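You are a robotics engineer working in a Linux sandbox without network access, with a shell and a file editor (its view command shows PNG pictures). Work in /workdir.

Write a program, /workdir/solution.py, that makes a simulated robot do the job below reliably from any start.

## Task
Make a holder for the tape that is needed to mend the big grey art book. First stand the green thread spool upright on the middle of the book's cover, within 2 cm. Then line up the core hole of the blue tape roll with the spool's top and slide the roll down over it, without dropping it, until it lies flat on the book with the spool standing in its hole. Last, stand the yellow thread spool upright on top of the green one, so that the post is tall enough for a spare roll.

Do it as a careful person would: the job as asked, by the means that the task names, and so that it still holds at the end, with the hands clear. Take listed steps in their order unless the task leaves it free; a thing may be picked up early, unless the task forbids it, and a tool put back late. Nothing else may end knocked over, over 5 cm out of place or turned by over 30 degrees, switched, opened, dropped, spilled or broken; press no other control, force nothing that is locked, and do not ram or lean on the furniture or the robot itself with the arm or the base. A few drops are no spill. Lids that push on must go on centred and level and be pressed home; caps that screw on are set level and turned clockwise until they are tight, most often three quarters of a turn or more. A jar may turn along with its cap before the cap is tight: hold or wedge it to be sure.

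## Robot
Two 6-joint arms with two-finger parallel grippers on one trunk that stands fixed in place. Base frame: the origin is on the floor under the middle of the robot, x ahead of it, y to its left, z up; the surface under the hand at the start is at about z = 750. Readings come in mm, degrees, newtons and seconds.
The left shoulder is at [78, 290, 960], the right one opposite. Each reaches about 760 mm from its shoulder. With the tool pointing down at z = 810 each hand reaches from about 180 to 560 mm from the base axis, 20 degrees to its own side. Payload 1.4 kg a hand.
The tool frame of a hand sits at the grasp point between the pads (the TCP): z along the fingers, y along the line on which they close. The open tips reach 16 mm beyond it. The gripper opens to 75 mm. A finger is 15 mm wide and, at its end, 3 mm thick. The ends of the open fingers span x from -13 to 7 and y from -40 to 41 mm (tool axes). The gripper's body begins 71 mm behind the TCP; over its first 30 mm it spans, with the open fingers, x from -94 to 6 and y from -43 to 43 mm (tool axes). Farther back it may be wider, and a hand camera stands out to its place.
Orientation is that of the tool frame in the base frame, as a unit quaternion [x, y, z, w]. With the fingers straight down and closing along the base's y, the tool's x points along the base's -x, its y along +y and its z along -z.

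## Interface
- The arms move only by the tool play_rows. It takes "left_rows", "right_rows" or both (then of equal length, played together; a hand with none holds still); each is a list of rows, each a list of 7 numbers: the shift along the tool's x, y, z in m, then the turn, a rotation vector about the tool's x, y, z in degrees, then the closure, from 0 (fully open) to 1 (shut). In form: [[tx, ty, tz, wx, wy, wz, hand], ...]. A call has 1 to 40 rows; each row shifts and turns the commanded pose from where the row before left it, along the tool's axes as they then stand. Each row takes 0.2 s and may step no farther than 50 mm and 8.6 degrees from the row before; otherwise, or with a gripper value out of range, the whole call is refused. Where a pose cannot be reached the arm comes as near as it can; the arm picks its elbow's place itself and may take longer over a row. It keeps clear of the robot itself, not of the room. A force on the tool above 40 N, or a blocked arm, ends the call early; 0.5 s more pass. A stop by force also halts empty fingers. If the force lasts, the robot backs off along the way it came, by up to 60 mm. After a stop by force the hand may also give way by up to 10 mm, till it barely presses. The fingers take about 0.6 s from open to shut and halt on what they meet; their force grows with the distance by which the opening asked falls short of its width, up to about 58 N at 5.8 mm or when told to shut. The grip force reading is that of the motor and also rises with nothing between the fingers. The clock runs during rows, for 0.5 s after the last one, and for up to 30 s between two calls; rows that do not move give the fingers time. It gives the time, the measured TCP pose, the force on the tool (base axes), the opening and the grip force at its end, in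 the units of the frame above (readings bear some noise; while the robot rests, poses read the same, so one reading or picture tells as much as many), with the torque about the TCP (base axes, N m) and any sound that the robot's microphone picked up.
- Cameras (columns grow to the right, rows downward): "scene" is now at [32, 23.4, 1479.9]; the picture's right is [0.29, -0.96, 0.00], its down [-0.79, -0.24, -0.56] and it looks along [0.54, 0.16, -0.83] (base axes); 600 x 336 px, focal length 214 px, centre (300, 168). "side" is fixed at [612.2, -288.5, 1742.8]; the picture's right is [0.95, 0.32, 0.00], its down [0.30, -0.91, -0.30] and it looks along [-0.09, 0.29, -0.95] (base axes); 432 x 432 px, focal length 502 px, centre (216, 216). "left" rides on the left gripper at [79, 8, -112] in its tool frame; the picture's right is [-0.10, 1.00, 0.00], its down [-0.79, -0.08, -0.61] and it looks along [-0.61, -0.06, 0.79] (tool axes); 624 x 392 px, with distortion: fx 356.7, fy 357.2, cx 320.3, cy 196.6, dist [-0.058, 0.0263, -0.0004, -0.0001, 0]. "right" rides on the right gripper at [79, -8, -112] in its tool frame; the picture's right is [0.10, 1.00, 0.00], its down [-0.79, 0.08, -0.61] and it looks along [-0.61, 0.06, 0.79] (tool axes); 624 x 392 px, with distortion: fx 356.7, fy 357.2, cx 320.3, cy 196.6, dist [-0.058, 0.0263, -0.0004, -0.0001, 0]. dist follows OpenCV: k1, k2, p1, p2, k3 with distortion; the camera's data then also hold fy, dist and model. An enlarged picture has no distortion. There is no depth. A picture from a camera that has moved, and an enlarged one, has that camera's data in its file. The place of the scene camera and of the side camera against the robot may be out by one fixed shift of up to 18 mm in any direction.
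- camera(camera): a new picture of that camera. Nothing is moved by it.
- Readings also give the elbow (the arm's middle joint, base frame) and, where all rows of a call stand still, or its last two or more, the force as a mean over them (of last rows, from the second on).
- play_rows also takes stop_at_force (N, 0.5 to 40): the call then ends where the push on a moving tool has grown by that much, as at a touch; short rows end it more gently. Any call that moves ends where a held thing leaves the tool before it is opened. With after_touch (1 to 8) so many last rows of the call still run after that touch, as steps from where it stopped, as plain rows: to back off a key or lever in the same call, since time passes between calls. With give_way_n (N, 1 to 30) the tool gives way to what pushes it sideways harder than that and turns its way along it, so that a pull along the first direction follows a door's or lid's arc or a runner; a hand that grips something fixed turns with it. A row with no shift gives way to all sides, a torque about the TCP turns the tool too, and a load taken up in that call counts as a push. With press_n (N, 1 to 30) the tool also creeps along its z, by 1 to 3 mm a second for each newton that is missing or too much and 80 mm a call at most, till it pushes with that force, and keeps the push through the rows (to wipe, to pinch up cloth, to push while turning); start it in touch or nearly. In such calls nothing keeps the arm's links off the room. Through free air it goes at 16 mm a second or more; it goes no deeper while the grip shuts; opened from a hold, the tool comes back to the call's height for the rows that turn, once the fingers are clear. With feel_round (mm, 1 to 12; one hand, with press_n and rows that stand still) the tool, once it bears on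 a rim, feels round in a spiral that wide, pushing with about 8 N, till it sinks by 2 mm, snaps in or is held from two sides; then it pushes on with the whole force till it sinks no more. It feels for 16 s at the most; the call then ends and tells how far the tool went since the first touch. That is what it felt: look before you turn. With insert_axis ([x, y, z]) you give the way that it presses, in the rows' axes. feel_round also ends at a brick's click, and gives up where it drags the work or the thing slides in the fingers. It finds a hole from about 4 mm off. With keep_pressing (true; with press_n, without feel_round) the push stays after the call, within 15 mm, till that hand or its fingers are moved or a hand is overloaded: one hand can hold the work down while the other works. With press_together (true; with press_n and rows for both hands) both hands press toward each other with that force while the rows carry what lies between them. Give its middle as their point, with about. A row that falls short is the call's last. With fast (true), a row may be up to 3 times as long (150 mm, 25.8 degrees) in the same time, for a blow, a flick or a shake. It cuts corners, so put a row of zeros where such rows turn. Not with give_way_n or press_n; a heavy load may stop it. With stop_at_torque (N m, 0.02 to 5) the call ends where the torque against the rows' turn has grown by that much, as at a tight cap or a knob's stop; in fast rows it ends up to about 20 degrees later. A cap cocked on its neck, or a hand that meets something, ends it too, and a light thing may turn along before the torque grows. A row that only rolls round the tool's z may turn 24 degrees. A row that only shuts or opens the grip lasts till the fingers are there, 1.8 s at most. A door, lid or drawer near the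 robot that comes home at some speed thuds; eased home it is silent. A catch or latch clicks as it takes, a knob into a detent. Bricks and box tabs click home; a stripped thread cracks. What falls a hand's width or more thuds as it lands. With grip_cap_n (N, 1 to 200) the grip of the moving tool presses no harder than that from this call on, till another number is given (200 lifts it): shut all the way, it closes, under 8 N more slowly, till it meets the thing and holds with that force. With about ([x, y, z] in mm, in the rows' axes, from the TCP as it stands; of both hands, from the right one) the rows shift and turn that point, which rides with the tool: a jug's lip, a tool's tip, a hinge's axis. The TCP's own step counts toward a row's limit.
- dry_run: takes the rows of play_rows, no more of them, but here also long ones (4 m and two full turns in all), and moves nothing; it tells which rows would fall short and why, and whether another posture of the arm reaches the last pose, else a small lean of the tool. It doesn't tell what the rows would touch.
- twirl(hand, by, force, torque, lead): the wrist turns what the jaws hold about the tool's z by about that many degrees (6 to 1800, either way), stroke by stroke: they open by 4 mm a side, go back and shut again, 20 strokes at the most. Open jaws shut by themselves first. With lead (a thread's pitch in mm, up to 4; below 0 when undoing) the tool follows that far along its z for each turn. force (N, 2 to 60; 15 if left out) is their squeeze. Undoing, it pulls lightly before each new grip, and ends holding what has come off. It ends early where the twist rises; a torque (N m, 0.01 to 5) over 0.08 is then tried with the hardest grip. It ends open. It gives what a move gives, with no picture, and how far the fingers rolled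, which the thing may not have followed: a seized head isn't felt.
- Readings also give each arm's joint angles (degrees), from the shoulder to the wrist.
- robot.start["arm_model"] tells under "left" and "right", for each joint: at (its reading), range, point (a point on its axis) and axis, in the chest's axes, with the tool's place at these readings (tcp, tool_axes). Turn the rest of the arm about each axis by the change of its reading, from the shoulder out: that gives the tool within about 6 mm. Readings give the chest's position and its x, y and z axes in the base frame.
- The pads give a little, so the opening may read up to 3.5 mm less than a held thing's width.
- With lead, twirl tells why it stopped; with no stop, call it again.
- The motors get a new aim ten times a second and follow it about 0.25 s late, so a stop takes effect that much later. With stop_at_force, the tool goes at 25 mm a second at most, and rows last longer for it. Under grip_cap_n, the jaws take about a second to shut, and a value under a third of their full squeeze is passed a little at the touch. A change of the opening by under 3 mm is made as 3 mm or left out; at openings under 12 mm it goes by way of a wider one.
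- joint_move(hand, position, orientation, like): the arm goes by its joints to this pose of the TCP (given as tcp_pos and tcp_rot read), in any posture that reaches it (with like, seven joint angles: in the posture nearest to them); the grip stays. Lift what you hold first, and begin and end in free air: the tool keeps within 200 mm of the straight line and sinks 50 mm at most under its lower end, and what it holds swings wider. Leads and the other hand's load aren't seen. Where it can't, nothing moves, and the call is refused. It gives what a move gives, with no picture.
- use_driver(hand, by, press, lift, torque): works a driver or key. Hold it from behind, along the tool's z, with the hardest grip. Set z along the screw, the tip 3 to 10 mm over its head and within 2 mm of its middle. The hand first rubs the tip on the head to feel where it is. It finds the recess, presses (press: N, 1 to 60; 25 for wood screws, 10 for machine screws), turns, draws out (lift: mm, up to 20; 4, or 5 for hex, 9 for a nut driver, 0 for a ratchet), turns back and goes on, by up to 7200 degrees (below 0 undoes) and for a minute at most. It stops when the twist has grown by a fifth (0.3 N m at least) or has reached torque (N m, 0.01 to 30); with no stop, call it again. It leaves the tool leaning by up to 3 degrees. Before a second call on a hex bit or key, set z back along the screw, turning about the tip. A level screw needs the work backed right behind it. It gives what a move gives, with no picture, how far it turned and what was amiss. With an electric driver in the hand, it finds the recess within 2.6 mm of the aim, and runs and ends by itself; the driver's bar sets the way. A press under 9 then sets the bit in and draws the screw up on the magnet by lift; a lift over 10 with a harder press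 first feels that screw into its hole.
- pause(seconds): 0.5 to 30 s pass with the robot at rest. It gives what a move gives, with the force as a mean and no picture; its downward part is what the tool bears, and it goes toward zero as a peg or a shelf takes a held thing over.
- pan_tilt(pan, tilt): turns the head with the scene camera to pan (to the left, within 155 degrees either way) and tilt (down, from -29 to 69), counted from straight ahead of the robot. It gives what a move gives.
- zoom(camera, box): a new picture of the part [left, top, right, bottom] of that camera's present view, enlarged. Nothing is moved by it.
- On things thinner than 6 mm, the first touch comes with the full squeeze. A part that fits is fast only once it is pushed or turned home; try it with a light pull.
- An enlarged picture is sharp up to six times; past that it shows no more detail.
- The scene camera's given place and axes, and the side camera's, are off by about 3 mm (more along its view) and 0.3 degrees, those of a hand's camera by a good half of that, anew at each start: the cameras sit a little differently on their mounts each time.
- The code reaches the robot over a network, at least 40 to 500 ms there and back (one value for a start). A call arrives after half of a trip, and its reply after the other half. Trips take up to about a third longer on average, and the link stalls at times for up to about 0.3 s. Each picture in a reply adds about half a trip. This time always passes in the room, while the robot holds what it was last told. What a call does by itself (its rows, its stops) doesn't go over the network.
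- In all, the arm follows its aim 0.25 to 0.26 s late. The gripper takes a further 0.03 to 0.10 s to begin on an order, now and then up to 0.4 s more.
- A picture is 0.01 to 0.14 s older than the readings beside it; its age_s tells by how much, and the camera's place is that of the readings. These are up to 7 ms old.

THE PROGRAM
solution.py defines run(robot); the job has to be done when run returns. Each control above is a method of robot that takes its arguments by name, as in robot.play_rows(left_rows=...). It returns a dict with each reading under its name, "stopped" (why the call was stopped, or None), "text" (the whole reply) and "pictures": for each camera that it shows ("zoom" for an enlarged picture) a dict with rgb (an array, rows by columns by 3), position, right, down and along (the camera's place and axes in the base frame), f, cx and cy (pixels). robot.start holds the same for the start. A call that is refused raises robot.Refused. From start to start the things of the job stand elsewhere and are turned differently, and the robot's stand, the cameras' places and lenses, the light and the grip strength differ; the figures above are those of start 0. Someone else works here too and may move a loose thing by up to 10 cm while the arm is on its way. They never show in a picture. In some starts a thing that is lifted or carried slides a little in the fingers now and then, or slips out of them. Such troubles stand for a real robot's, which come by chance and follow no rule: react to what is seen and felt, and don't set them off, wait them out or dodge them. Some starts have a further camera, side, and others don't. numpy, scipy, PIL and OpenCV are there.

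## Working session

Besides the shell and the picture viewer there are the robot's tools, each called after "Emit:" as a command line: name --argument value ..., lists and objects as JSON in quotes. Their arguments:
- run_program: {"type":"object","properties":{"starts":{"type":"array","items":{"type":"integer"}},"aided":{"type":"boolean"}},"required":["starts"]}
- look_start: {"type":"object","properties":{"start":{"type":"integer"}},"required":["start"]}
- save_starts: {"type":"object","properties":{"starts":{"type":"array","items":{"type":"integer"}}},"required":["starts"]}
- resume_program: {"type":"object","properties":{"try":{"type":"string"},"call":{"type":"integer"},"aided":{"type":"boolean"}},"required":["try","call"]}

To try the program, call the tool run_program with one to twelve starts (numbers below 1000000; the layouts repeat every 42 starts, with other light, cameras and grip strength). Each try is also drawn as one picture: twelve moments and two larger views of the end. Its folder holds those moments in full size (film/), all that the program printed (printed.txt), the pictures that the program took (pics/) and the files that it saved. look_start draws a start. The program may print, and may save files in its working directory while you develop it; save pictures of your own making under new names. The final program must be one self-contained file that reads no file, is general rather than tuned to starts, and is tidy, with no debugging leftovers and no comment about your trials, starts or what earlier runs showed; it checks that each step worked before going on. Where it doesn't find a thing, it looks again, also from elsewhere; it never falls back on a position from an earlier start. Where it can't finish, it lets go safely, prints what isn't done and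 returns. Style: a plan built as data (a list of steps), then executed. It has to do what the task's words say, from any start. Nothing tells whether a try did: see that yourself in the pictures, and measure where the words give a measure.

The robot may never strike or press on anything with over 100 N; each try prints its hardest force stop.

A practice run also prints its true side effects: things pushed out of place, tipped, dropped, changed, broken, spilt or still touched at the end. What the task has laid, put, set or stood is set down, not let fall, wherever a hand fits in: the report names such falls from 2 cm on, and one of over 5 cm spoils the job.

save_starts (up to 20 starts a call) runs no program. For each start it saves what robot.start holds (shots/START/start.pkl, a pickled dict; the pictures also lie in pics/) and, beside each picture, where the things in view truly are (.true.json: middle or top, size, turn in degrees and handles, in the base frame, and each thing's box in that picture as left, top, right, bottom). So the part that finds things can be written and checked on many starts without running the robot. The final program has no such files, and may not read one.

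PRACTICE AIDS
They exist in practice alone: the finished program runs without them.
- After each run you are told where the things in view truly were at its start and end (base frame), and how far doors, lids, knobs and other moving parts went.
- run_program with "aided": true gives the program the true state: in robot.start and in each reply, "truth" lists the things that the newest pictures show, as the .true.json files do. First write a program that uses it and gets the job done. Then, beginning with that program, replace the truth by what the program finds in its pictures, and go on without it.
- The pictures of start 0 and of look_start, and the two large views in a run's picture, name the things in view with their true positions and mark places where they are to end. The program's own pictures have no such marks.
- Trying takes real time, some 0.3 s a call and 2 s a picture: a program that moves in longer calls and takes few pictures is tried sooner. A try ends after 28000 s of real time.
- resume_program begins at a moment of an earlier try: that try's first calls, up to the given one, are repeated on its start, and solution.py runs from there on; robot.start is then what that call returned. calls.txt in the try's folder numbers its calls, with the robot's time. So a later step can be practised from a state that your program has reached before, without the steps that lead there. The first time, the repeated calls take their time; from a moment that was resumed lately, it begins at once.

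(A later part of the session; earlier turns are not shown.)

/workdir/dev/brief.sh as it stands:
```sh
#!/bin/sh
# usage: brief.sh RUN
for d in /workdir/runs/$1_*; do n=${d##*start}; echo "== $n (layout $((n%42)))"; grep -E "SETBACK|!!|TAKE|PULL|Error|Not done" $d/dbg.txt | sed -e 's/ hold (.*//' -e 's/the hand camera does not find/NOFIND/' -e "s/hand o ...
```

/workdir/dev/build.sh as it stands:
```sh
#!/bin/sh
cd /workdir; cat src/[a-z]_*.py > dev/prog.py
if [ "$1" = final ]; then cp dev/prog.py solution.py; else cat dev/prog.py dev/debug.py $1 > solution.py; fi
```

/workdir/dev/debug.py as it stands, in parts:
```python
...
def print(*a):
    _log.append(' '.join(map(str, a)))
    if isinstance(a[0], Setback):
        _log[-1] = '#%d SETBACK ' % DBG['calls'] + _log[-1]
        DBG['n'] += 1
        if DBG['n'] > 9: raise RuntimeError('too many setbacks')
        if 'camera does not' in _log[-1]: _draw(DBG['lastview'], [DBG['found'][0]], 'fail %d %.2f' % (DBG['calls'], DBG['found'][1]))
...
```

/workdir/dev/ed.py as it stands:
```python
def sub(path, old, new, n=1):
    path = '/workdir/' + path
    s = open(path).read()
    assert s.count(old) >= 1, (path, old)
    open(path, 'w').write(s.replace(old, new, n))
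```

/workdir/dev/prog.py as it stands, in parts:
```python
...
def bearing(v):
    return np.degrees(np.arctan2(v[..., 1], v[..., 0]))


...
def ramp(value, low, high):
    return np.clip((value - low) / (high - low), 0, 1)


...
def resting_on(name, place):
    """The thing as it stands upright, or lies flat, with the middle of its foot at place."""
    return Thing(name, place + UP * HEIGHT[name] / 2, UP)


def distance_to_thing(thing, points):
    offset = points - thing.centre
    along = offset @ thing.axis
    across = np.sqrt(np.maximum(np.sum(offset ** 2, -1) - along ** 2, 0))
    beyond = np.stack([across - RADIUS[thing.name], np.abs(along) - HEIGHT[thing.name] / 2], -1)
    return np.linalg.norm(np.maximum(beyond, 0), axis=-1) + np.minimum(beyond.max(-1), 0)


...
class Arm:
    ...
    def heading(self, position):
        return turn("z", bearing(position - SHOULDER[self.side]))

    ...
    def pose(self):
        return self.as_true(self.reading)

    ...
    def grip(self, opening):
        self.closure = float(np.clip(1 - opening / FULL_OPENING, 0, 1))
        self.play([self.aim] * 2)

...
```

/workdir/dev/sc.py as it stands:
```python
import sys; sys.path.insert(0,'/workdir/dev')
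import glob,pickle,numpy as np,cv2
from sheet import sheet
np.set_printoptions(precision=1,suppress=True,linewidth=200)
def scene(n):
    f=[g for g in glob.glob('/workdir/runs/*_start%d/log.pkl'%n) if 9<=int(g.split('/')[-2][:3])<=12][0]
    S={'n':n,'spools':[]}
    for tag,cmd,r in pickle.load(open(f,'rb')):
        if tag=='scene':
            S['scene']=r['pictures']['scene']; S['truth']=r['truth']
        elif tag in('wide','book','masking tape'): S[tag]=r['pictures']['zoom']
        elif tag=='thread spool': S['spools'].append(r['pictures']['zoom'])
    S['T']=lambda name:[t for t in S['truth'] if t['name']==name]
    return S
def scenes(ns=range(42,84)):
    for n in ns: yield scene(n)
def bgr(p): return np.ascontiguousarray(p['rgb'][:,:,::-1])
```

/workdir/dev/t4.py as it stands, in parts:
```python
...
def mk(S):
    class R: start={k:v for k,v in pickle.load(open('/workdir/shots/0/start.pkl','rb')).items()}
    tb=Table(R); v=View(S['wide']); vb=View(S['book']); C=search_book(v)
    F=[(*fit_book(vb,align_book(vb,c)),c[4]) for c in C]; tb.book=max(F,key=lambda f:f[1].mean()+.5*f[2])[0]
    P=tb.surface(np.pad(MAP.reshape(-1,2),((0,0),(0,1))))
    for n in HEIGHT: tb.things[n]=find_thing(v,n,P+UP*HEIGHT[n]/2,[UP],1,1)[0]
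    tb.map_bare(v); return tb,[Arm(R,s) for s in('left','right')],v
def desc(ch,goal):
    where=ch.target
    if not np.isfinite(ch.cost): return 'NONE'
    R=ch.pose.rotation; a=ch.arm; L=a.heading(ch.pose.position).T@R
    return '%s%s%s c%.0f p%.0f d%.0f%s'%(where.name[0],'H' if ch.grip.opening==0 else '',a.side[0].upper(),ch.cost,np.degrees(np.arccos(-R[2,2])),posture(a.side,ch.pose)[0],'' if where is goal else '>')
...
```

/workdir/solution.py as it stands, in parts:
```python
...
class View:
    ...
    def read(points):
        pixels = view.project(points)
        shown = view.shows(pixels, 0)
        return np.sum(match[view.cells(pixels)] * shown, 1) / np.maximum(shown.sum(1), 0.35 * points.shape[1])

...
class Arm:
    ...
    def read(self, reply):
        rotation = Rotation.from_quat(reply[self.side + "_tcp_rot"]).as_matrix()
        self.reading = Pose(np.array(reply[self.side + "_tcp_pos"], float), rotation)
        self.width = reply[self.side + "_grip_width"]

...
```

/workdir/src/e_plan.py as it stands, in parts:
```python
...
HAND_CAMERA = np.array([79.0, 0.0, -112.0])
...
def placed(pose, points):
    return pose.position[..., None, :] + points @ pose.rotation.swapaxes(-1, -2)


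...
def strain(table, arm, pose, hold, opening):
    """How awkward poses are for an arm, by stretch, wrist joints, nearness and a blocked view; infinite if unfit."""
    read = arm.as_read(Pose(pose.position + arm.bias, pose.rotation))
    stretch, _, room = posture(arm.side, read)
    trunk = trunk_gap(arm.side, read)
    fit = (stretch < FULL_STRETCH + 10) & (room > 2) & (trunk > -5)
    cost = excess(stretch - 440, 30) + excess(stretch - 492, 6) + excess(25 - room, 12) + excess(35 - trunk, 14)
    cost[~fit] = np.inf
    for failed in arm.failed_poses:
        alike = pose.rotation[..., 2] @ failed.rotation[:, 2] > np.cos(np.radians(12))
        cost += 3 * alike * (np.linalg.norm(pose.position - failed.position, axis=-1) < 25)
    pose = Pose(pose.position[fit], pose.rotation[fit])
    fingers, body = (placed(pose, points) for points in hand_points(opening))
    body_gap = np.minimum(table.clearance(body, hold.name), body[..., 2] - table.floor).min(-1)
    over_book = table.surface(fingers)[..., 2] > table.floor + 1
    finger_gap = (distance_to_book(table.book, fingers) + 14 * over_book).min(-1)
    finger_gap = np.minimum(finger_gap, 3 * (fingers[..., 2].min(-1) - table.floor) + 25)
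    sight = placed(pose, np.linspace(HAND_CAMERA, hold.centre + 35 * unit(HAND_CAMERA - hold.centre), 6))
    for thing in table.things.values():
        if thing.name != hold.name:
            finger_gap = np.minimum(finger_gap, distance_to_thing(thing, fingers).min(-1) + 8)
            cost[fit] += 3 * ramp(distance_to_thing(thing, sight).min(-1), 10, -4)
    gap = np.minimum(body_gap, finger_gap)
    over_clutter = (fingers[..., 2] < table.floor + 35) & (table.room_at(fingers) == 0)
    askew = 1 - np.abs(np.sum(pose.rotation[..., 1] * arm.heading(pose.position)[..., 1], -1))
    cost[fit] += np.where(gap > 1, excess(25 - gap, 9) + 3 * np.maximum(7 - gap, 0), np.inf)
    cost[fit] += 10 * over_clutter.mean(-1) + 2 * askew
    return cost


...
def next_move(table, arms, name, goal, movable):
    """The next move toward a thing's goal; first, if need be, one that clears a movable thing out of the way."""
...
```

Emit:
run_program --starts '[667,690,1001,1102,1203,1304,1405,1506,1607,1708,1809,1910]'

```text
start 667: the program ran to its end; ended at 120 s after 109 calls; force stops 0; side effects: none; picture: runs/040_start667/film.png
truly, at the start (base frame, mm): thread spool middle [331.0, -35.0, 777.0], turned 104.0 degrees; art book middle [607.0, -80.0, 768.0], turned 132.0 degrees; masking tape middle [469.0, -285.0, 762.0], turned -45.0 degrees; thread spool middle [316.0, -139.0, 777.0], turned -22.0 degrees
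truly, at the end (base frame, mm): thread spool middle [608.0, -73.0, 813.0], turned 63.0 degrees; art book middle [607.0, -80.0, 768.0], turned 132.0 degrees; masking tape middle [612.0, -81.0, 798.0], turned -35.0 degrees; thread spool middle [605.0, -74.0, 867.0], turned -73.0 degrees; drawing folder middle [279.0, -718.0, 766.0], turned 137.0 degrees; sketchbook middle [124.0, -746.0, 761.0], turned 137.0 degrees; sketchbook middle [141.0, -750.0, 755.0], turned 132.0 degrees
truly, parts that move: table easel drawer slides from 0 (shut) to 150 (open) mm: 0 at the start, 0 to 0 on the way, 0 at the end; paint dryer power switch turns from 0 (shut) to 50 (open) degrees: -0 at the start, -0 to -0 on the way, -0 at the end
The tape holder stands.

start 690: the program ran to its end; ended at 126 s after 105 calls; force stops 0; side effects: none; picture: runs/040_start690/film.png
truly, at the start (base frame, mm): thread spool middle [380.0, -136.0, 777.0], turned 74.0 degrees; art book middle [573.0, -16.0, 768.0], turned 50.0 degrees; masking tape middle [472.0, -363.0, 762.0], turned -50.0 degrees; thread spool middle [306.0, -146.0, 777.0], turned -170.0 degrees; flower study middle [786.0, -320.0, 969.0], turned -135.0 degrees
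truly, at the end (base frame, mm): thread spool middle [576.0, -16.0, 813.0], turned 50.0 degrees; art book middle [573.0, -16.0, 768.0], turned 50.0 degrees; masking tape middle [575.0, -6.0, 798.0], turned -7.0 degrees; thread spool middle [574.0, -13.0, 867.0], turned -138.0 degrees; drawing folder middle [279.0, -718.0, 766.0], turned 137.0 degrees; sketchbook middle [124.0, -746.0, 761.0], turned 137.0 degrees; sketchbook middle [141.0, -750.0, 755.0], turned 132.0 degrees
truly, parts that move: table easel drawer slides from 0 (shut) to 150 (open) mm: 0 at the start, 0 to 0 on the way, 0 at the end; paint dryer power switch turns from 0 (shut) to 50 (open) degrees: -0 at the start, -0 to -0 on the way, -0 at the end
The tape holder stands.

start 1001: the program ran to its end; ended at 139 s after 117 calls; force stops 0; side effects: none; picture: runs/040_start1001/film.png
truly, at the start (base frame, mm): thread spool middle [437.0, -213.0, 777.0], turned -162.0 degrees; art book middle [667.0, -25.0, 768.0], turned 3.0 degrees; masking tape middle [793.0, -269.0, 762.0], turned 170.0 degrees; thread spool middle [543.0, -346.0, 777.0], turned -42.0 degrees
truly, at the end (base frame, mm): thread spool middle [669.0, -24.0, 813.0], turned -168.0 degrees; art book middle [667.0, -25.0, 768.0], turned 3.0 degrees; masking tape middle [675.0, -29.0, 798.0], turned -173.0 degrees; thread spool middle [669.0, -23.0, 867.0], turned -11.0 degrees
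truly, parts that move: table easel drawer slides from 0 (shut) to 150 (open) mm: 0 at the start, 0 to 0 on the way, 0 at the end; paint dryer power switch turns from 0 (shut) to 50 (open) degrees: -0 at the start, -0 to -0 on the way, -0 at the end
The tape holder stands.

start 1102: the program ran to its end; ended at 163 s after 114 calls; force stops 0; side effects: none; picture: runs/040_start1102/film.png
truly, at the start (base frame, mm): thread spool middle [522.0, 49.0, 777.0], turned -17.0 degrees; art book middle [372.0, 255.0, 768.0], turned -4.0 degrees; masking tape middle [641.0, -46.0, 762.0], turned -115.0 degrees; thread spool middle [376.0, -202.0, 777.0], turned -133.0 degrees; blank watercolour board middle [565.0, 455.0, 751.0], turned -90.0 degrees; watercolour pan middle [670.0, 425.0, 758.0], turned 180.0 degrees
truly, at the end (base frame, mm): thread spool middle [376.0, 253.0, 813.0], turned -24.0 degrees; art book middle [372.0, 255.0, 768.0], turned -4.0 degrees; masking tape middle [383.0, 247.0, 798.0], turned -89.0 degrees; thread spool middle [371.0, 254.0, 867.0], turned -48.0 degrees; blank watercolour board middle [565.0, 455.0, 751.0], turned -90.0 degrees
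truly, parts that move: table easel drawer slides from 0 (shut) to 150 (open) mm: 0 at the start, 0 to 0 on the way, 0 at the end
The tape holder stands.

start 1203: the program ran to its end; ended at 235 s after 162 calls; force stops 0; side effects: none; picture: runs/040_start1203/film.png
truly, at the start (base frame, mm): thread spool middle [511.0, -95.0, 777.0], turned -76.0 degrees; art book middle [617.0, 168.0, 768.0], turned -80.0 degrees; masking tape middle [713.0, -147.0, 762.0], turned -109.0 degrees; thread spool middle [493.0, -166.0, 777.0], turned -21.0 degrees
truly, at the end (base frame, mm): thread spool middle [616.0, 161.0, 813.0], turned -35.0 degrees; art book middle [617.0, 168.0, 768.0], turned -80.0 degrees; masking tape middle [616.0, 152.0, 798.0], turned -51.0 degrees; thread spool middle [617.0, 160.0, 867.0], turned 9.0 degrees
truly, parts that move: table easel drawer slides from 0 (shut) to 150 (open) mm: 0 at the start, 0 to 0 on the way, 0 at the end
The tape holder stands.

start 1304: the program ran to its end; ended at 201 s after 164 calls; force stops 0; side effects: none; picture: runs/040_start1304/film.png
truly, at the start (base frame, mm): thread spool middle [486.0, -164.0, 777.0], turned -5.0 degrees; art book middle [636.0, 123.0, 768.0], turned -98.0 degrees; masking tape middle [742.0, -184.0, 762.0], turned 175.0 degrees; thread spool middle [641.0, -247.0, 777.0], turned -141.0 degrees
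truly, at the end (base frame, mm): thread spool middle [636.0, 116.0, 813.0], turned 28.0 degrees; art book middle [636.0, 123.0, 768.0], turned -98.0 degrees; masking tape middle [643.0, 122.0, 798.0], turned -123.0 degrees; thread spool middle [635.0, 115.0, 867.0], turned -75.0 degrees
truly, parts that move: table easel drawer slides from 0 (shut) to 150 (open) mm: 0 at the start, 0 to 0 on the way, 0 at the end; paint dryer power switch turns from 0 (shut) to 50 (open) degrees: -0 at the start, -0 to -0 on the way, -0 at the end
The tape holder stands.

start 1405: the program ran to its end; ended at 240 s after 207 calls; force stops 0; side effects: none; picture: runs/040_start1405/film.png
truly, at the start (base frame, mm): thread spool middle [636.0, -105.0, 777.0], turned 7.0 degrees; art book middle [656.0, 108.0, 768.0], turned -70.0 degrees; masking tape middle [677.0, -215.0, 762.0], turned 68.0 degrees; thread spool middle [508.0, -204.0, 777.0], turned 115.0 degrees
truly, at the end (base frame, mm): thread spool middle [656.0, 100.0, 813.0], turned 48.0 degrees; art book middle [656.0, 108.0, 768.0], turned -70.0 degrees; masking tape middle [654.0, 91.0, 798.0], turned 67.0 degrees; thread spool middle [653.0, 100.0, 867.0], turned 158.0 degrees
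truly, parts that move: table easel drawer slides from 0 (shut) to 150 (open) mm: 0 at the start, 0 to 0 on the way, 0 at the end
The tape holder stands.

start 1506: the program ran to its end; ended at 136 s after 128 calls; force stops 0; side effects: none; picture: runs/040_start1506/film.png
truly, at the start (base frame, mm): thread spool middle [528.0, -183.0, 777.0], turned 22.0 degrees; art book middle [437.0, -1.0, 768.0], turned 133.0 degrees; masking tape middle [743.0, -47.0, 762.0], turned 44.0 degrees; thread spool middle [623.0, -241.0, 777.0], turned 69.0 degrees; blank watercolour board middle [361.0, 297.0, 751.0], turned -45.0 degrees; watercolour pan middle [456.0, 350.0, 758.0], turned -135.0 degrees; watercolour pan middle [414.0, 392.0, 758.0], turned -135.0 degrees; wash brush middle [325.0, 417.0, 755.0], turned -133.0 degrees; wet watercolour board middle [191.0, 481.0, 751.0], turned -47.0 degrees
truly, at the end (base frame, mm): thread spool middle [442.0, -9.0, 813.0], turned 72.0 degrees; art book middle [437.0, -1.0, 768.0], turned 133.0 degrees; masking tape middle [449.0, -17.0, 798.0], turned 58.0 degrees; thread spool middle [443.0, -9.0, 867.0], turned 109.0 degrees; wet watercolour board middle [191.0, 481.0, 751.0], turned -47.0 degrees; wash brush middle [325.0, 417.0, 755.0], turned -133.0 degrees; stiff tracing film middle [60.0, 626.0, 751.0], turned -43.0 degrees; taped line drawing middle [262.0, 757.0, 810.0], turned -45.0 degrees; paint dryer middle [444.0, 511.0, 784.0], turned 45.0 degrees; light box middle [262.0, 757.0, 780.0], turned -45.0 degrees; watercolour pan middle [414.0, 392.0, 758.0], turned -135.0 degrees; blank watercolour board middle [361.0, 297.0, 751.0], turned -45.0 degrees; watercolour pan middle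 [456.0, 350.0, 758.0], turned -135.0 degrees
truly, parts that move: light box power switch turns from 0 (shut) to 50 (open) degrees: -0 at the start, -0 to -0 on the way, -0 at the end; paint dryer power switch turns from 0 (shut) to 50 (open) degrees: -0 at the start, -0 to -0 on the way, -0 at the end; table easel drawer slides from 0 (shut) to 150 (open) mm: 0 at the start, 0 to 0 on the way, 0 at the end
The tape holder stands.

start 1607: the program ran to its end; ended at 185 s after 145 calls; force stops 0; side effects: none; picture: runs/040_start1607/film.png
truly, at the start (base frame, mm): thread spool middle [498.0, -131.0, 777.0], turned -18.0 degrees; art book middle [638.0, 108.0, 768.0], turned -176.0 degrees; masking tape middle [698.0, -256.0, 762.0], turned 116.0 degrees; thread spool middle [474.0, -214.0, 777.0], turned -68.0 degrees
truly, at the end (base frame, mm): thread spool middle [644.0, 110.0, 813.0], turned -11.0 degrees; art book middle [638.0, 108.0, 768.0], turned -176.0 degrees; masking tape middle [646.0, 119.0, 798.0], turned -151.0 degrees; thread spool middle [639.0, 112.0, 867.0], turned -41.0 degrees
truly, parts that move: table easel drawer slides from 0 (shut) to 150 (open) mm: 0 at the start, 0 to 0 on the way, 0 at the end; paint dryer power switch turns from 0 (shut) to 50 (open) degrees: -0 at the start, -0 to -0 on the way, -0 at the end
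The tape holder stands.

start 1708: the program ran to its end; ended at 201 s after 174 calls; force stops 0; side effects: none; picture: runs/040_start1708/film.png
truly, at the start (base frame, mm): thread spool middle [517.0, -153.0, 777.0], turned 117.0 degrees; art book middle [639.0, 86.0, 768.0], turned 97.0 degrees; masking tape middle [730.0, -203.0, 762.0], turned -158.0 degrees; thread spool middle [595.0, -320.0, 777.0], turned -126.0 degrees
truly, at the end (base frame, mm): thread spool middle [640.0, 77.0, 813.0], turned 133.0 degrees; art book middle [639.0, 86.0, 768.0], turned 97.0 degrees; masking tape middle [643.0, 85.0, 798.0], turned -89.0 degrees; thread spool middle [640.0, 77.0, 867.0], turned -63.0 degrees
truly, parts that move: table easel drawer slides from 0 (shut) to 150 (open) mm: 0 at the start, 0 to 0 on the way, 0 at the end; paint dryer power switch turns from 0 (shut) to 50 (open) degrees: -0 at the start, -0 to -0 on the way, -0 at the end
The tape holder stands.

start 1809: the program ran to its end; ended at 228 s after 179 calls; force stops 0; side effects: none; picture: runs/040_start1809/film.png
truly, at the start (base frame, mm): thread spool middle [497.0, 13.0, 777.0], turned -31.0 degrees; art book middle [661.0, 191.0, 768.0], turned 92.0 degrees; masking tape middle [728.0, -123.0, 762.0], turned 33.0 degrees; thread spool middle [507.0, -93.0, 777.0], turned 72.0 degrees
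truly, at the end (base frame, mm): thread spool middle [664.0, 196.0, 813.0], turned -71.0 degrees; art book middle [661.0, 191.0, 768.0], turned 92.0 degrees; masking tape middle [667.0, 186.0, 798.0], turned 68.0 degrees; thread spool middle [664.0, 195.0, 867.0], turned 99.0 degrees
truly, parts that move: table easel drawer slides from 0 (shut) to 150 (open) mm: 0 at the start, 0 to 0 on the way, 0 at the end
The tape holder stands.

start 1910: the program ran to its end; ended at 170 s after 139 calls; force stops 0; side effects: none; picture: runs/040_start1910/film.png
truly, at the start (base frame, mm): thread spool middle [482.0, -53.0, 777.0], turned -93.0 degrees; art book middle [648.0, 117.0, 768.0], turned 89.0 degrees; masking tape middle [730.0, -268.0, 762.0], turned -21.0 degrees; thread spool middle [441.0, -211.0, 777.0], turned -34.0 degrees
truly, at the end (base frame, mm): thread spool middle [646.0, 111.0, 813.0], turned -71.0 degrees; art book middle [648.0, 117.0, 768.0], turned 89.0 degrees; masking tape middle [643.0, 103.0, 798.0], turned 30.0 degrees; thread spool middle [643.0, 113.0, 867.0], turned -3.0 degrees
truly, parts that move: table easel drawer slides from 0 (shut) to 150 (open) mm: 0 at the start, 0 to 0 on the way, 0 at the end; paint dryer power switch turns from 0 (shut) to 50 (open) degrees: -0 at the start, -0 to -0 on the way, -0 at the end
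The tape holder stands.
```

```bash
cd /workdir; sh dev/brief.sh 040 | grep -E "==|SETBACK|!!|Error|Not done"; cd dev; cat > ov6.py <<'EOF'
from t4 import *
S=scene(42+37); tb,arms,v=mk(S); b=tb.book[:3]
tb.things['yellow']=tb.things['yellow']._replace(centre=b+[-291.3,-60.6,-9])
goal=resting_on('green',b)
for d in ([-279.5,-19.3],[-291,0],[-240,-60],[-250,-20],[-260,-95]):
    tb.things['green']=tb.things['green']._replace(centre=b+[*d,-9])
    m=next_move(tb,arms,'green',goal,['tape','yellow'])
    s=placed(m.pose,np.linspace(HAND_CAMERA,m.grip.hold.centre,30))
    print(d,desc(m,goal),'yaw %.0f'%(bearing((m.arm.heading(m.pose.position).T@m.pose.rotation)[:,1])-90),'sight gap %.0f'%distance_to_thing(tb.things['yellow'],s).min())
EOF
python3 ov6.py
```

```text
== 1001 (layout 35)
#44 SETBACK the tape roll has been moved
== 1102 (layout 10)
#46 SETBACK NOFIND the tape roll where it was
== 1203 (layout 27)
#45 SETBACK NOFIND the tape roll where it was
== 1304 (layout 2)
== 1405 (layout 19)
#134 SETBACK the yellow spool has been moved
== 1506 (layout 36)
== 1607 (layout 11)
#16 SETBACK NOFIND the green spool where it was
== 1708 (layout 28)
#14 SETBACK the green spool has been moved
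== 1809 (layout 3)
== 1910 (layout 20)
#16 SETBACK NOFIND the green spool where it was
== 667 (layout 37)
== 690 (layout 18)
[-279.5, -19.3] gR c4 p41 d216 yaw 33 sight gap -13
[-291, 0] gR c2 p41 d214 yaw 29 sight gap 4
[-240, -60] gR c4 p36 d279 yaw -57 sight gap 9
[-250, -20] gR c2 p41 d243 yaw 36 sight gap 8
[-260, -95] gR c2 p41 d285 yaw 76 sight gap 30
```

```bash
cd /workdir/dev; python3 - <<'EOF'
from ed import sub
sub('src/e_plan.py','cost[fit] += 3 * ramp(distance_to_thing(thing, sight).min(-1), 10, -4)','cost[fit] += 7 * ramp(distance_to_thing(thing, sight).min(-1), 8, -10)')
EOF
cd ..; sh dev/build.sh; cd dev; python3 ov6.py; python3 t4.py > o2.txt 2>&1; diff <(sed 's/ [0-9]*s$//' o1.txt) <(sed 's/ [0-9]*s$//' o2.txt); echo done
```

```text
[-279.5, -19.3] gL c4 p41 d362> yaw -33 sight gap 26
[-291, 0] gR c2 p41 d214 yaw 29 sight gap 4
[-240, -60] gR c4 p36 d279 yaw -57 sight gap 9
[-250, -20] gR c2 p41 d243 yaw 36 sight gap 8
[-260, -95] gR c2 p41 d285 yaw 76 sight gap 30
done
```

```bash
cd /workdir; sh dev/build.sh final; python3 - <<'EOF'
s=open('/workdir/solution.py').read()
print(len(s.splitlines()),'lines; longest',max(map(len,s.splitlines())))
import re
for w in ('open(','pickle','truth','DBG','imwrite','trial','start 0','TODO'): print(w,s.count(w))
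print(repr(s[-200:]))
EOF
python3 -m pyflakes solution.py 2>/dev/null; python3 -c "import solution"; cp solution.py dev/final_v2.py; grep -n "#" solution.py
```

```text
1446 lines; longest 120
open( 0
pickle 0
truth 0
DBG 0
imwrite 0
trial 0
start 0 0
TODO 0
't(table, steps[0], move)\n            moves_left -= 1\n        else:\n            looks_left -= 1\n    print("Not done: " + "; ".join(step.text for step in steps) if steps else "The tape holder stands.")\n'
35:# ---------------------------------------------------------------- geometry
106:# ---------------------------------------------------------------- vision
469:# ---------------------------------------------------------------- arms
690:# ---------------------------------------------------------------- the table, as the head sees it
847:# ---------------------------------------------------------------- choosing grips, poses and spots
1081:# ---------------------------------------------------------------- taking and setting down
1313:# ---------------------------------------------------------------- the job
```

Emit:
run_program --starts '[84000,84001,84002,84003,84004,84005,84006,84007,84008,84009,84010]'

```text
start 84000: the program ran to its end; ended at 234 s after 181 calls; force stops 0; side effects: none; picture: runs/041_start84000/film.png
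truly, at the start (base frame, mm): thread spool middle [465.0, 22.0, 777.0], turned -91.0 degrees; art book middle [647.0, 142.0, 768.0], turned 89.0 degrees; masking tape middle [664.0, -215.0, 762.0], turned -40.0 degrees; thread spool middle [488.0, -85.0, 777.0], turned 61.0 degrees
truly, at the end (base frame, mm): thread spool middle [642.0, 135.0, 813.0], turned -81.0 degrees; art book middle [647.0, 142.0, 768.0], turned 89.0 degrees; masking tape middle [643.0, 144.0, 798.0], turned 26.0 degrees; thread spool middle [640.0, 135.0, 867.0], turned 96.0 degrees
truly, parts that move: table easel drawer slides from 0 (shut) to 150 (open) mm: 0 at the start, 0 to 0 on the way, 0 at the end; paint dryer power switch turns from 0 (shut) to 50 (open) degrees: -0 at the start, -0 to -0 on the way, -0 at the end
the green spool has been moved
The tape holder stands.

start 84001: the program ran to its end; ended at 205 s after 177 calls; force stops 0; side effects: none; picture: runs/041_start84001/film.png
truly, at the start (base frame, mm): thread spool middle [535.0, -141.0, 777.0], turned 179.0 degrees; art book middle [641.0, 113.0, 768.0], turned 11.0 degrees; masking tape middle [739.0, -177.0, 762.0], turned -123.0 degrees; thread spool middle [502.0, -252.0, 777.0], turned 148.0 degrees
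truly, at the end (base frame, mm): thread spool middle [642.0, 111.0, 813.0], turned -161.0 degrees; art book middle [641.0, 113.0, 768.0], turned 11.0 degrees; masking tape middle [643.0, 121.0, 798.0], turned -61.0 degrees; thread spool middle [643.0, 110.0, 867.0], turned -163.0 degrees
truly, parts that move: table easel drawer slides from 0 (shut) to 150 (open) mm: 0 at the start, 0 to 0 on the way, 0 at the end; paint dryer power switch turns from 0 (shut) to 50 (open) degrees: -0 at the start, -0 to -0 on the way, -0 at the end
The tape holder stands.

start 84002: the program ran to its end; ended at 211 s after 157 calls; force stops 0; side effects: none; picture: runs/041_start84002/film.png
truly, at the start (base frame, mm): thread spool middle [486.0, -164.0, 777.0], turned -5.0 degrees; art book middle [636.0, 123.0, 768.0], turned -98.0 degrees; masking tape middle [742.0, -184.0, 762.0], turned 175.0 degrees; thread spool middle [641.0, -247.0, 777.0], turned -141.0 degrees
truly, at the end (base frame, mm): thread spool middle [636.0, 115.0, 813.0], turned 17.0 degrees; art book middle [636.0, 123.0, 768.0], turned -98.0 degrees; masking tape middle [641.0, 121.0, 798.0], turned -104.0 degrees; thread spool middle [634.0, 116.0, 867.0], turned -62.0 degrees
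truly, parts that move: table easel drawer slides from 0 (shut) to 150 (open) mm: 0 at the start, 0 to 0 on the way, 0 at the end; paint dryer power switch turns from 0 (shut) to 50 (open) degrees: -0 at the start, -0 to -0 on the way, -0 at the end
The tape holder stands.

start 84003: the program ran to its end; ended at 238 s after 194 calls; force stops 0; side effects: none; picture: runs/041_start84003/film.png
truly, at the start (base frame, mm): thread spool middle [497.0, 13.0, 777.0], turned -31.0 degrees; art book middle [661.0, 191.0, 768.0], turned 92.0 degrees; masking tape middle [728.0, -123.0, 762.0], turned 33.0 degrees; thread spool middle [507.0, -93.0, 777.0], turned 72.0 degrees
truly, at the end (base frame, mm): thread spool middle [665.0, 197.0, 813.0], turned -72.0 degrees; art book middle [661.0, 191.0, 768.0], turned 92.0 degrees; masking tape middle [663.0, 189.0, 798.0], turned 78.0 degrees; thread spool middle [667.0, 195.0, 867.0], turned 106.0 degrees
truly, parts that move: table easel drawer slides from 0 (shut) to 150 (open) mm: 0 at the start, 0 to 0 on the way, 0 at the end
the hand camera does not find the tape roll where it was
The tape holder stands.

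start 84004: the program ran to its end; ended at 283 s after 181 calls; force stops 0; side effects: none; picture: runs/041_start84004/film.png
truly, at the start (base frame, mm): thread spool middle [525.0, -31.0, 777.0], turned -56.0 degrees; art book middle [592.0, 178.0, 768.0], turned 5.0 degrees; masking tape middle [724.0, -145.0, 762.0], turned 71.0 degrees; thread spool middle [462.0, -120.0, 777.0], turned -73.0 degrees; blank watercolour board middle [715.0, 405.0, 751.0], turned -90.0 degrees
truly, at the end (base frame, mm): thread spool middle [594.0, 178.0, 813.0], turned -36.0 degrees; art book middle [592.0, 178.0, 768.0], turned 5.0 degrees; masking tape middle [595.0, 169.0, 798.0], turned 103.0 degrees; thread spool middle [591.0, 178.0, 867.0], turned -30.0 degrees
truly, parts that move: table easel drawer slides from 0 (shut) to 150 (open) mm: 0 at the start, 0 to 0 on the way, 0 at the end
the hand camera does not find the green spool where it was
The tape holder stands.

start 84005: the program ran to its end; ended at 258 s after 160 calls; force stops 0; side effects: none; picture: runs/041_start84005/film.png
truly, at the start (base frame, mm): thread spool middle [570.0, -104.0, 777.0], turned 9.0 degrees; art book middle [637.0, 168.0, 768.0], turned 175.0 degrees; masking tape middle [716.0, -125.0, 762.0], turned -116.0 degrees; thread spool middle [572.0, -190.0, 777.0], turned 147.0 degrees
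truly, at the end (base frame, mm): thread spool middle [637.0, 158.0, 813.0], turned 41.0 degrees; art book middle [637.0, 168.0, 768.0], turned 175.0 degrees; masking tape middle [638.0, 164.0, 798.0], turned -56.0 degrees; thread spool middle [630.0, 158.0, 867.0], turned -162.0 degrees
truly, parts that move: table easel drawer slides from 0 (shut) to 150 (open) mm: 0 at the start, 0 to 0 on the way, 0 at the end; paint dryer power switch turns from 0 (shut) to 50 (open) degrees: -0 at the start, -0 to -0 on the way, -0 at the end
The tape holder stands.

start 84006: the program ran to its end; ended at 144 s after 106 calls; force stops 0; side effects: none; picture: runs/041_start84006/film.png
truly, at the start (base frame, mm): thread spool middle [578.0, -164.0, 777.0], turned -111.0 degrees; art book middle [603.0, 59.0, 768.0], turned -173.0 degrees; masking tape middle [579.0, -323.0, 762.0], turned 66.0 degrees; thread spool middle [397.0, -222.0, 777.0], turned -81.0 degrees
truly, at the end (base frame, mm): thread spool middle [604.0, 63.0, 813.0], turned -111.0 degrees; art book middle [603.0, 59.0, 768.0], turned -173.0 degrees; masking tape middle [605.0, 53.0, 798.0], turned 76.0 degrees; thread spool middle [602.0, 63.0, 867.0], turned -43.0 degrees
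truly, parts that move: table easel drawer slides from 0 (shut) to 150 (open) mm: 0 at the start, 0 to 0 on the way, 0 at the end; paint dryer power switch turns from 0 (shut) to 50 (open) degrees: -0 at the start, -0 to -0 on the way, -0 at the end
The tape holder stands.

start 84007: the program ran to its end; ended at 239 s after 179 calls; force stops 0; side effects: none; picture: runs/041_start84007/film.png
truly, at the start (base frame, mm): thread spool middle [520.0, -179.0, 777.0], turned 166.0 degrees; art book middle [605.0, 125.0, 768.0], turned -176.0 degrees; masking tape middle [729.0, -252.0, 762.0], turned 29.0 degrees; thread spool middle [590.0, -257.0, 777.0], turned -151.0 degrees
truly, at the end (base frame, mm): thread spool middle [610.0, 125.0, 813.0], turned -157.0 degrees; art book middle [605.0, 125.0, 768.0], turned -176.0 degrees; masking tape middle [612.0, 133.0, 798.0], turned 62.0 degrees; thread spool middle [609.0, 123.0, 867.0], turned -92.0 degrees
truly, parts that move: table easel drawer slides from 0 (shut) to 150 (open) mm: 0 at the start, 0 to 0 on the way, 0 at the end; paint dryer power switch turns from 0 (shut) to 50 (open) degrees: -0 at the start, -0 to -0 on the way, -0 at the end
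the hand camera does not find the green spool where it was
The tape holder stands.

start 84008: the program ran to its end; ended at 127 s after 109 calls; force stops 0; side effects: none; picture: runs/041_start84008/film.png
truly, at the start (base frame, mm): thread spool middle [466.0, -150.0, 777.0], turned 65.0 degrees; art book middle [582.0, 64.0, 768.0], turned 8.0 degrees; masking tape middle [691.0, -243.0, 762.0], turned -98.0 degrees; thread spool middle [500.0, -302.0, 777.0], turned -133.0 degrees
truly, at the end (base frame, mm): thread spool middle [582.0, 67.0, 813.0], turned 50.0 degrees; art book middle [582.0, 64.0, 768.0], turned 8.0 degrees; masking tape middle [591.0, 61.0, 798.0], turned -77.0 degrees; thread spool middle [580.0, 66.0, 867.0], turned -104.0 degrees
truly, parts that move: table easel drawer slides from 0 (shut) to 150 (open) mm: 0 at the start, 0 to 0 on the way, 0 at the end
The tape holder stands.

start 84009: the program ran to its end; ended at 177 s after 139 calls; force stops 0; side effects: none; picture: runs/041_start84009/film.png
truly, at the start (base frame, mm): thread spool middle [477.0, -143.0, 777.0], turned -81.0 degrees; art book middle [655.0, -25.0, 768.0], turned -176.0 degrees; masking tape middle [786.0, -311.0, 762.0], turned -46.0 degrees; thread spool middle [451.0, -398.0, 777.0], turned -121.0 degrees
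truly, at the end (base frame, mm): thread spool middle [660.0, -28.0, 813.0], turned -75.0 degrees; art book middle [655.0, -25.0, 768.0], turned -176.0 degrees; masking tape middle [661.0, -37.0, 798.0], turned -47.0 degrees; thread spool middle [660.0, -29.0, 867.0], turned -89.0 degrees
truly, parts that move: table easel drawer slides from 0 (shut) to 150 (open) mm: 0 at the start, 0 to 0 on the way, 0 at the end; paint dryer power switch turns from 0 (shut) to 50 (open) degrees: -0 at the start, -0 to -0 on the way, -0 at the end
the hand camera does not find the tape roll where it was
The tape holder stands.

start 84010: the program ran to its end; ended at 137 s after 108 calls; force stops 0; side effects: none; picture: runs/041_start84010/film.png
truly, at the start (base frame, mm): thread spool middle [522.0, 49.0, 777.0], turned -17.0 degrees; art book middle [372.0, 255.0, 768.0], turned -4.0 degrees; masking tape middle [641.0, -46.0, 762.0], turned -115.0 degrees; thread spool middle [376.0, -202.0, 777.0], turned -133.0 degrees; blank watercolour board middle [565.0, 455.0, 751.0], turned -90.0 degrees; watercolour pan middle [670.0, 425.0, 758.0], turned 180.0 degrees
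truly, at the end (base frame, mm): thread spool middle [370.0, 251.0, 813.0], turned -25.0 degrees; art book middle [372.0, 255.0, 768.0], turned -4.0 degrees; masking tape middle [379.0, 250.0, 798.0], turned -65.0 degrees; thread spool middle [367.0, 252.0, 867.0], turned -121.0 degrees; blank watercolour board middle [565.0, 455.0, 751.0], turned -90.0 degrees
truly, parts that move: table easel drawer slides from 0 (shut) to 150 (open) mm: 0 at the start, 0 to 0 on the way, 0 at the end
The tape holder stands.
```

Emit:
run_program --starts '[84011,84012,84013,84014,84015,84016,84017,84018,84019,84020]'

```text
start 84011: the program ran to its end; ended at 181 s after 146 calls; force stops 0; side effects: none; picture: runs/042_start84011/film.png
truly, at the start (base frame, mm): thread spool middle [498.0, -131.0, 777.0], turned -18.0 degrees; art book middle [638.0, 108.0, 768.0], turned -176.0 degrees; masking tape middle [698.0, -256.0, 762.0], turned 116.0 degrees; thread spool middle [474.0, -214.0, 777.0], turned -68.0 degrees
truly, at the end (base frame, mm): thread spool middle [644.0, 109.0, 813.0], turned 5.0 degrees; art book middle [638.0, 108.0, 768.0], turned -176.0 degrees; masking tape middle [644.0, 118.0, 798.0], turned -162.0 degrees; thread spool middle [643.0, 109.0, 867.0], turned -38.0 degrees
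truly, parts that move: table easel drawer slides from 0 (shut) to 150 (open) mm: 0 at the start, 0 to 0 on the way, 0 at the end; paint dryer power switch turns from 0 (shut) to 50 (open) degrees: -0 at the start, -0 to -0 on the way, -0 at the end
the hand camera does not find the tape roll where it was
The tape holder stands.

start 84012: the program ran to its end; ended at 251 s after 180 calls; force stops 0; side effects: none; picture: runs/042_start84012/film.png
truly, at the start (base frame, mm): thread spool middle [537.0, -82.0, 777.0], turned 88.0 degrees; art book middle [661.0, 164.0, 768.0], turned 10.0 degrees; masking tape middle [681.0, -81.0, 762.0], turned -97.0 degrees; thread spool middle [493.0, -204.0, 777.0], turned -11.0 degrees
truly, at the end (base frame, mm): thread spool middle [664.0, 157.0, 813.0], turned 144.0 degrees; art book middle [661.0, 164.0, 768.0], turned 10.0 degrees; masking tape middle [670.0, 166.0, 798.0], turned -28.0 degrees; thread spool middle [662.0, 157.0, 867.0], turned 29.0 degrees
truly, parts that move: table easel drawer slides from 0 (shut) to 150 (open) mm: 0 at the start, 0 to 0 on the way, 0 at the end; paint dryer power switch turns from 0 (shut) to 50 (open) degrees: -0 at the start, -0 to -0 on the way, -0 at the end
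the green spool has been moved
The tape holder stands.

start 84013: the program ran to its end; ended at 255 s after 176 calls; force stops 0; side effects: none; picture: runs/042_start84013/film.png
truly, at the start (base frame, mm): thread spool middle [487.0, -151.0, 777.0], turned -9.0 degrees; art book middle [681.0, 64.0, 768.0], turned 174.0 degrees; masking tape middle [777.0, -254.0, 762.0], turned 10.0 degrees; thread spool middle [639.0, -249.0, 777.0], turned 166.0 degrees
truly, at the end (base frame, mm): thread spool middle [680.0, 58.0, 813.0], turned 24.0 degrees; art book middle [681.0, 64.0, 768.0], turned 174.0 degrees; masking tape middle [681.0, 47.0, 798.0], turned 36.0 degrees; thread spool middle [678.0, 58.0, 867.0], turned -147.0 degrees
truly, parts that move: table easel drawer slides from 0 (shut) to 150 (open) mm: 0 at the start, 0 to 0 on the way, 0 at the end; paint dryer power switch turns from 0 (shut) to 50 (open) degrees: -0 at the start, -0 to -0 on the way, -0 at the end
The tape holder stands.

start 84014: the program ran to its end; ended at 187 s after 161 calls; force stops 0; side effects: none; picture: runs/042_start84014/film.png
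truly, at the start (base frame, mm): thread spool middle [481.0, 30.0, 777.0], turned 95.0 degrees; art book middle [698.0, 213.0, 768.0], turned 82.0 degrees; masking tape middle [688.0, -103.0, 762.0], turned -165.0 degrees; thread spool middle [575.0, -182.0, 777.0], turned 79.0 degrees
truly, at the end (base frame, mm): thread spool middle [699.0, 209.0, 813.0], turned 129.0 degrees; art book middle [698.0, 213.0, 768.0], turned 82.0 degrees; masking tape middle [698.0, 200.0, 798.0], turned -138.0 degrees; thread spool middle [697.0, 208.0, 867.0], turned 146.0 degrees
truly, parts that move: table easel drawer slides from 0 (shut) to 150 (open) mm: 0 at the start, 0 to 0 on the way, 0 at the end
The tape holder stands.

start 84015: the program ran to its end; ended at 250 s after 167 calls; force stops 0; side effects: none; picture: runs/042_start84015/film.png
truly, at the start (base frame, mm): thread spool middle [597.0, -68.0, 777.0], turned -68.0 degrees; art book middle [597.0, 158.0, 768.0], turned -9.0 degrees; masking tape middle [712.0, -106.0, 762.0], turned -110.0 degrees; thread spool middle [581.0, -275.0, 777.0], turned -112.0 degrees
truly, at the end (base frame, mm): thread spool middle [600.0, 154.0, 813.0], turned -70.0 degrees; art book middle [597.0, 158.0, 768.0], turned -9.0 degrees; masking tape middle [603.0, 162.0, 798.0], turned -57.0 degrees; thread spool middle [598.0, 155.0, 867.0], turned -43.0 degrees
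truly, parts that move: table easel drawer slides from 0 (shut) to 150 (open) mm: 0 at the start, 0 to 0 on the way, 0 at the end; paint dryer power switch turns from 0 (shut) to 50 (open) degrees: -0 at the start, -0 to -0 on the way, -0 at the end
The tape holder stands.

start 84016: the program ran to its end; ended at 117 s after 108 calls; force stops 0; side effects: none; picture: runs/042_start84016/film.png
truly, at the start (base frame, mm): thread spool middle [398.0, -274.0, 777.0], turned -162.0 degrees; art book middle [618.0, -66.0, 768.0], turned 84.0 degrees; masking tape middle [724.0, -325.0, 762.0], turned -115.0 degrees; thread spool middle [454.0, -366.0, 777.0], turned 127.0 degrees
truly, at the end (base frame, mm): thread spool middle [622.0, -70.0, 813.0], turned 180.0 degrees; art book middle [618.0, -66.0, 768.0], turned 84.0 degrees; masking tape middle [617.0, -62.0, 798.0], turned -96.0 degrees; thread spool middle [623.0, -69.0, 867.0], turned 173.0 degrees
truly, parts that move: table easel drawer slides from 0 (shut) to 150 (open) mm: 0 at the start, 0 to 0 on the way, 0 at the end; paint dryer power switch turns from 0 (shut) to 50 (open) degrees: -0 at the start, -0 to -0 on the way, -0 at the end
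The tape holder stands.

start 84017: the program ran to its end; ended at 234 s after 161 calls; force stops 0; side effects: none; picture: runs/042_start84017/film.png
truly, at the start (base frame, mm): thread spool middle [663.0, -67.0, 777.0], turned -107.0 degrees; art book middle [712.0, 128.0, 768.0], turned -177.0 degrees; masking tape middle [707.0, -219.0, 762.0], turned -146.0 degrees; thread spool middle [556.0, -141.0, 777.0], turned 161.0 degrees
truly, at the end (base frame, mm): thread spool middle [712.0, 124.0, 813.0], turned -49.0 degrees; art book middle [712.0, 128.0, 768.0], turned -177.0 degrees; masking tape middle [711.0, 116.0, 798.0], turned -143.0 degrees; thread spool middle [712.0, 124.0, 867.0], turned -172.0 degrees
truly, parts that move: table easel drawer slides from 0 (shut) to 150 (open) mm: 0 at the start, 0 to 0 on the way, 0 at the end; paint dryer power switch turns from 0 (shut) to 50 (open) degrees: -0 at the start, -0 to -0 on the way, -0 at the end
The tape holder stands.

start 84018: the program ran to its end; ended at 136 s after 103 calls; force stops 0; side effects: none; picture: runs/042_start84018/film.png
truly, at the start (base frame, mm): thread spool middle [380.0, -136.0, 777.0], turned 74.0 degrees; art book middle [573.0, -16.0, 768.0], turned 50.0 degrees; masking tape middle [472.0, -363.0, 762.0], turned -50.0 degrees; thread spool middle [306.0, -146.0, 777.0], turned -170.0 degrees
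truly, at the end (base frame, mm): thread spool middle [576.0, -16.0, 813.0], turned 52.0 degrees; art book middle [573.0, -16.0, 768.0], turned 50.0 degrees; masking tape middle [583.0, -24.0, 798.0], turned -8.0 degrees; thread spool middle [574.0, -15.0, 867.0], turned -136.0 degrees; drawing folder middle [279.0, -718.0, 766.0], turned 137.0 degrees; sketchbook middle [124.0, -746.0, 761.0], turned 137.0 degrees; sketchbook middle [141.0, -750.0, 755.0], turned 132.0 degrees
truly, parts that move: table easel drawer slides from 0 (shut) to 150 (open) mm: 0 at the start, 0 to 0 on the way, 0 at the end; paint dryer power switch turns from 0 (shut) to 50 (open) degrees: -0 at the start, -0 to -0 on the way, -0 at the end
The tape holder stands.

start 84019: the program ran to its end; ended at 218 s after 161 calls; force stops 0; side effects: none; picture: runs/042_start84019/film.png
truly, at the start (base frame, mm): thread spool middle [636.0, -105.0, 777.0], turned 7.0 degrees; art book middle [656.0, 108.0, 768.0], turned -70.0 degrees; masking tape middle [677.0, -215.0, 762.0], turned 68.0 degrees; thread spool middle [508.0, -204.0, 777.0], turned 115.0 degrees
truly, at the end (base frame, mm): thread spool middle [654.0, 101.0, 813.0], turned 47.0 degrees; art book middle [656.0, 108.0, 768.0], turned -70.0 degrees; masking tape middle [652.0, 93.0, 798.0], turned 49.0 degrees; thread spool middle [653.0, 99.0, 867.0], turned 145.0 degrees
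truly, parts that move: table easel drawer slides from 0 (shut) to 150 (open) mm: 0 at the start, 0 to 0 on the way, 0 at the end
The tape holder stands.

start 84020: the program ran to its end; ended at 202 s after 167 calls; force stops 0; side effects: none; picture: runs/042_start84020/film.png
truly, at the start (base frame, mm): thread spool middle [482.0, -53.0, 777.0], turned -93.0 degrees; art book middle [648.0, 117.0, 768.0], turned 89.0 degrees; masking tape middle [730.0, -268.0, 762.0], turned -21.0 degrees; thread spool middle [441.0, -211.0, 777.0], turned -34.0 degrees
truly, at the end (base frame, mm): thread spool middle [647.0, 113.0, 813.0], turned -37.0 degrees; art book middle [648.0, 117.0, 768.0], turned 89.0 degrees; masking tape middle [645.0, 105.0, 798.0], turned 15.0 degrees; thread spool middle [645.0, 112.0, 867.0], turned -6.0 degrees
truly, parts that move: table easel drawer slides from 0 (shut) to 150 (open) mm: 0 at the start, 0 to 0 on the way, 0 at the end
the hand camera does not find the tape roll where it was
The tape holder stands.
```

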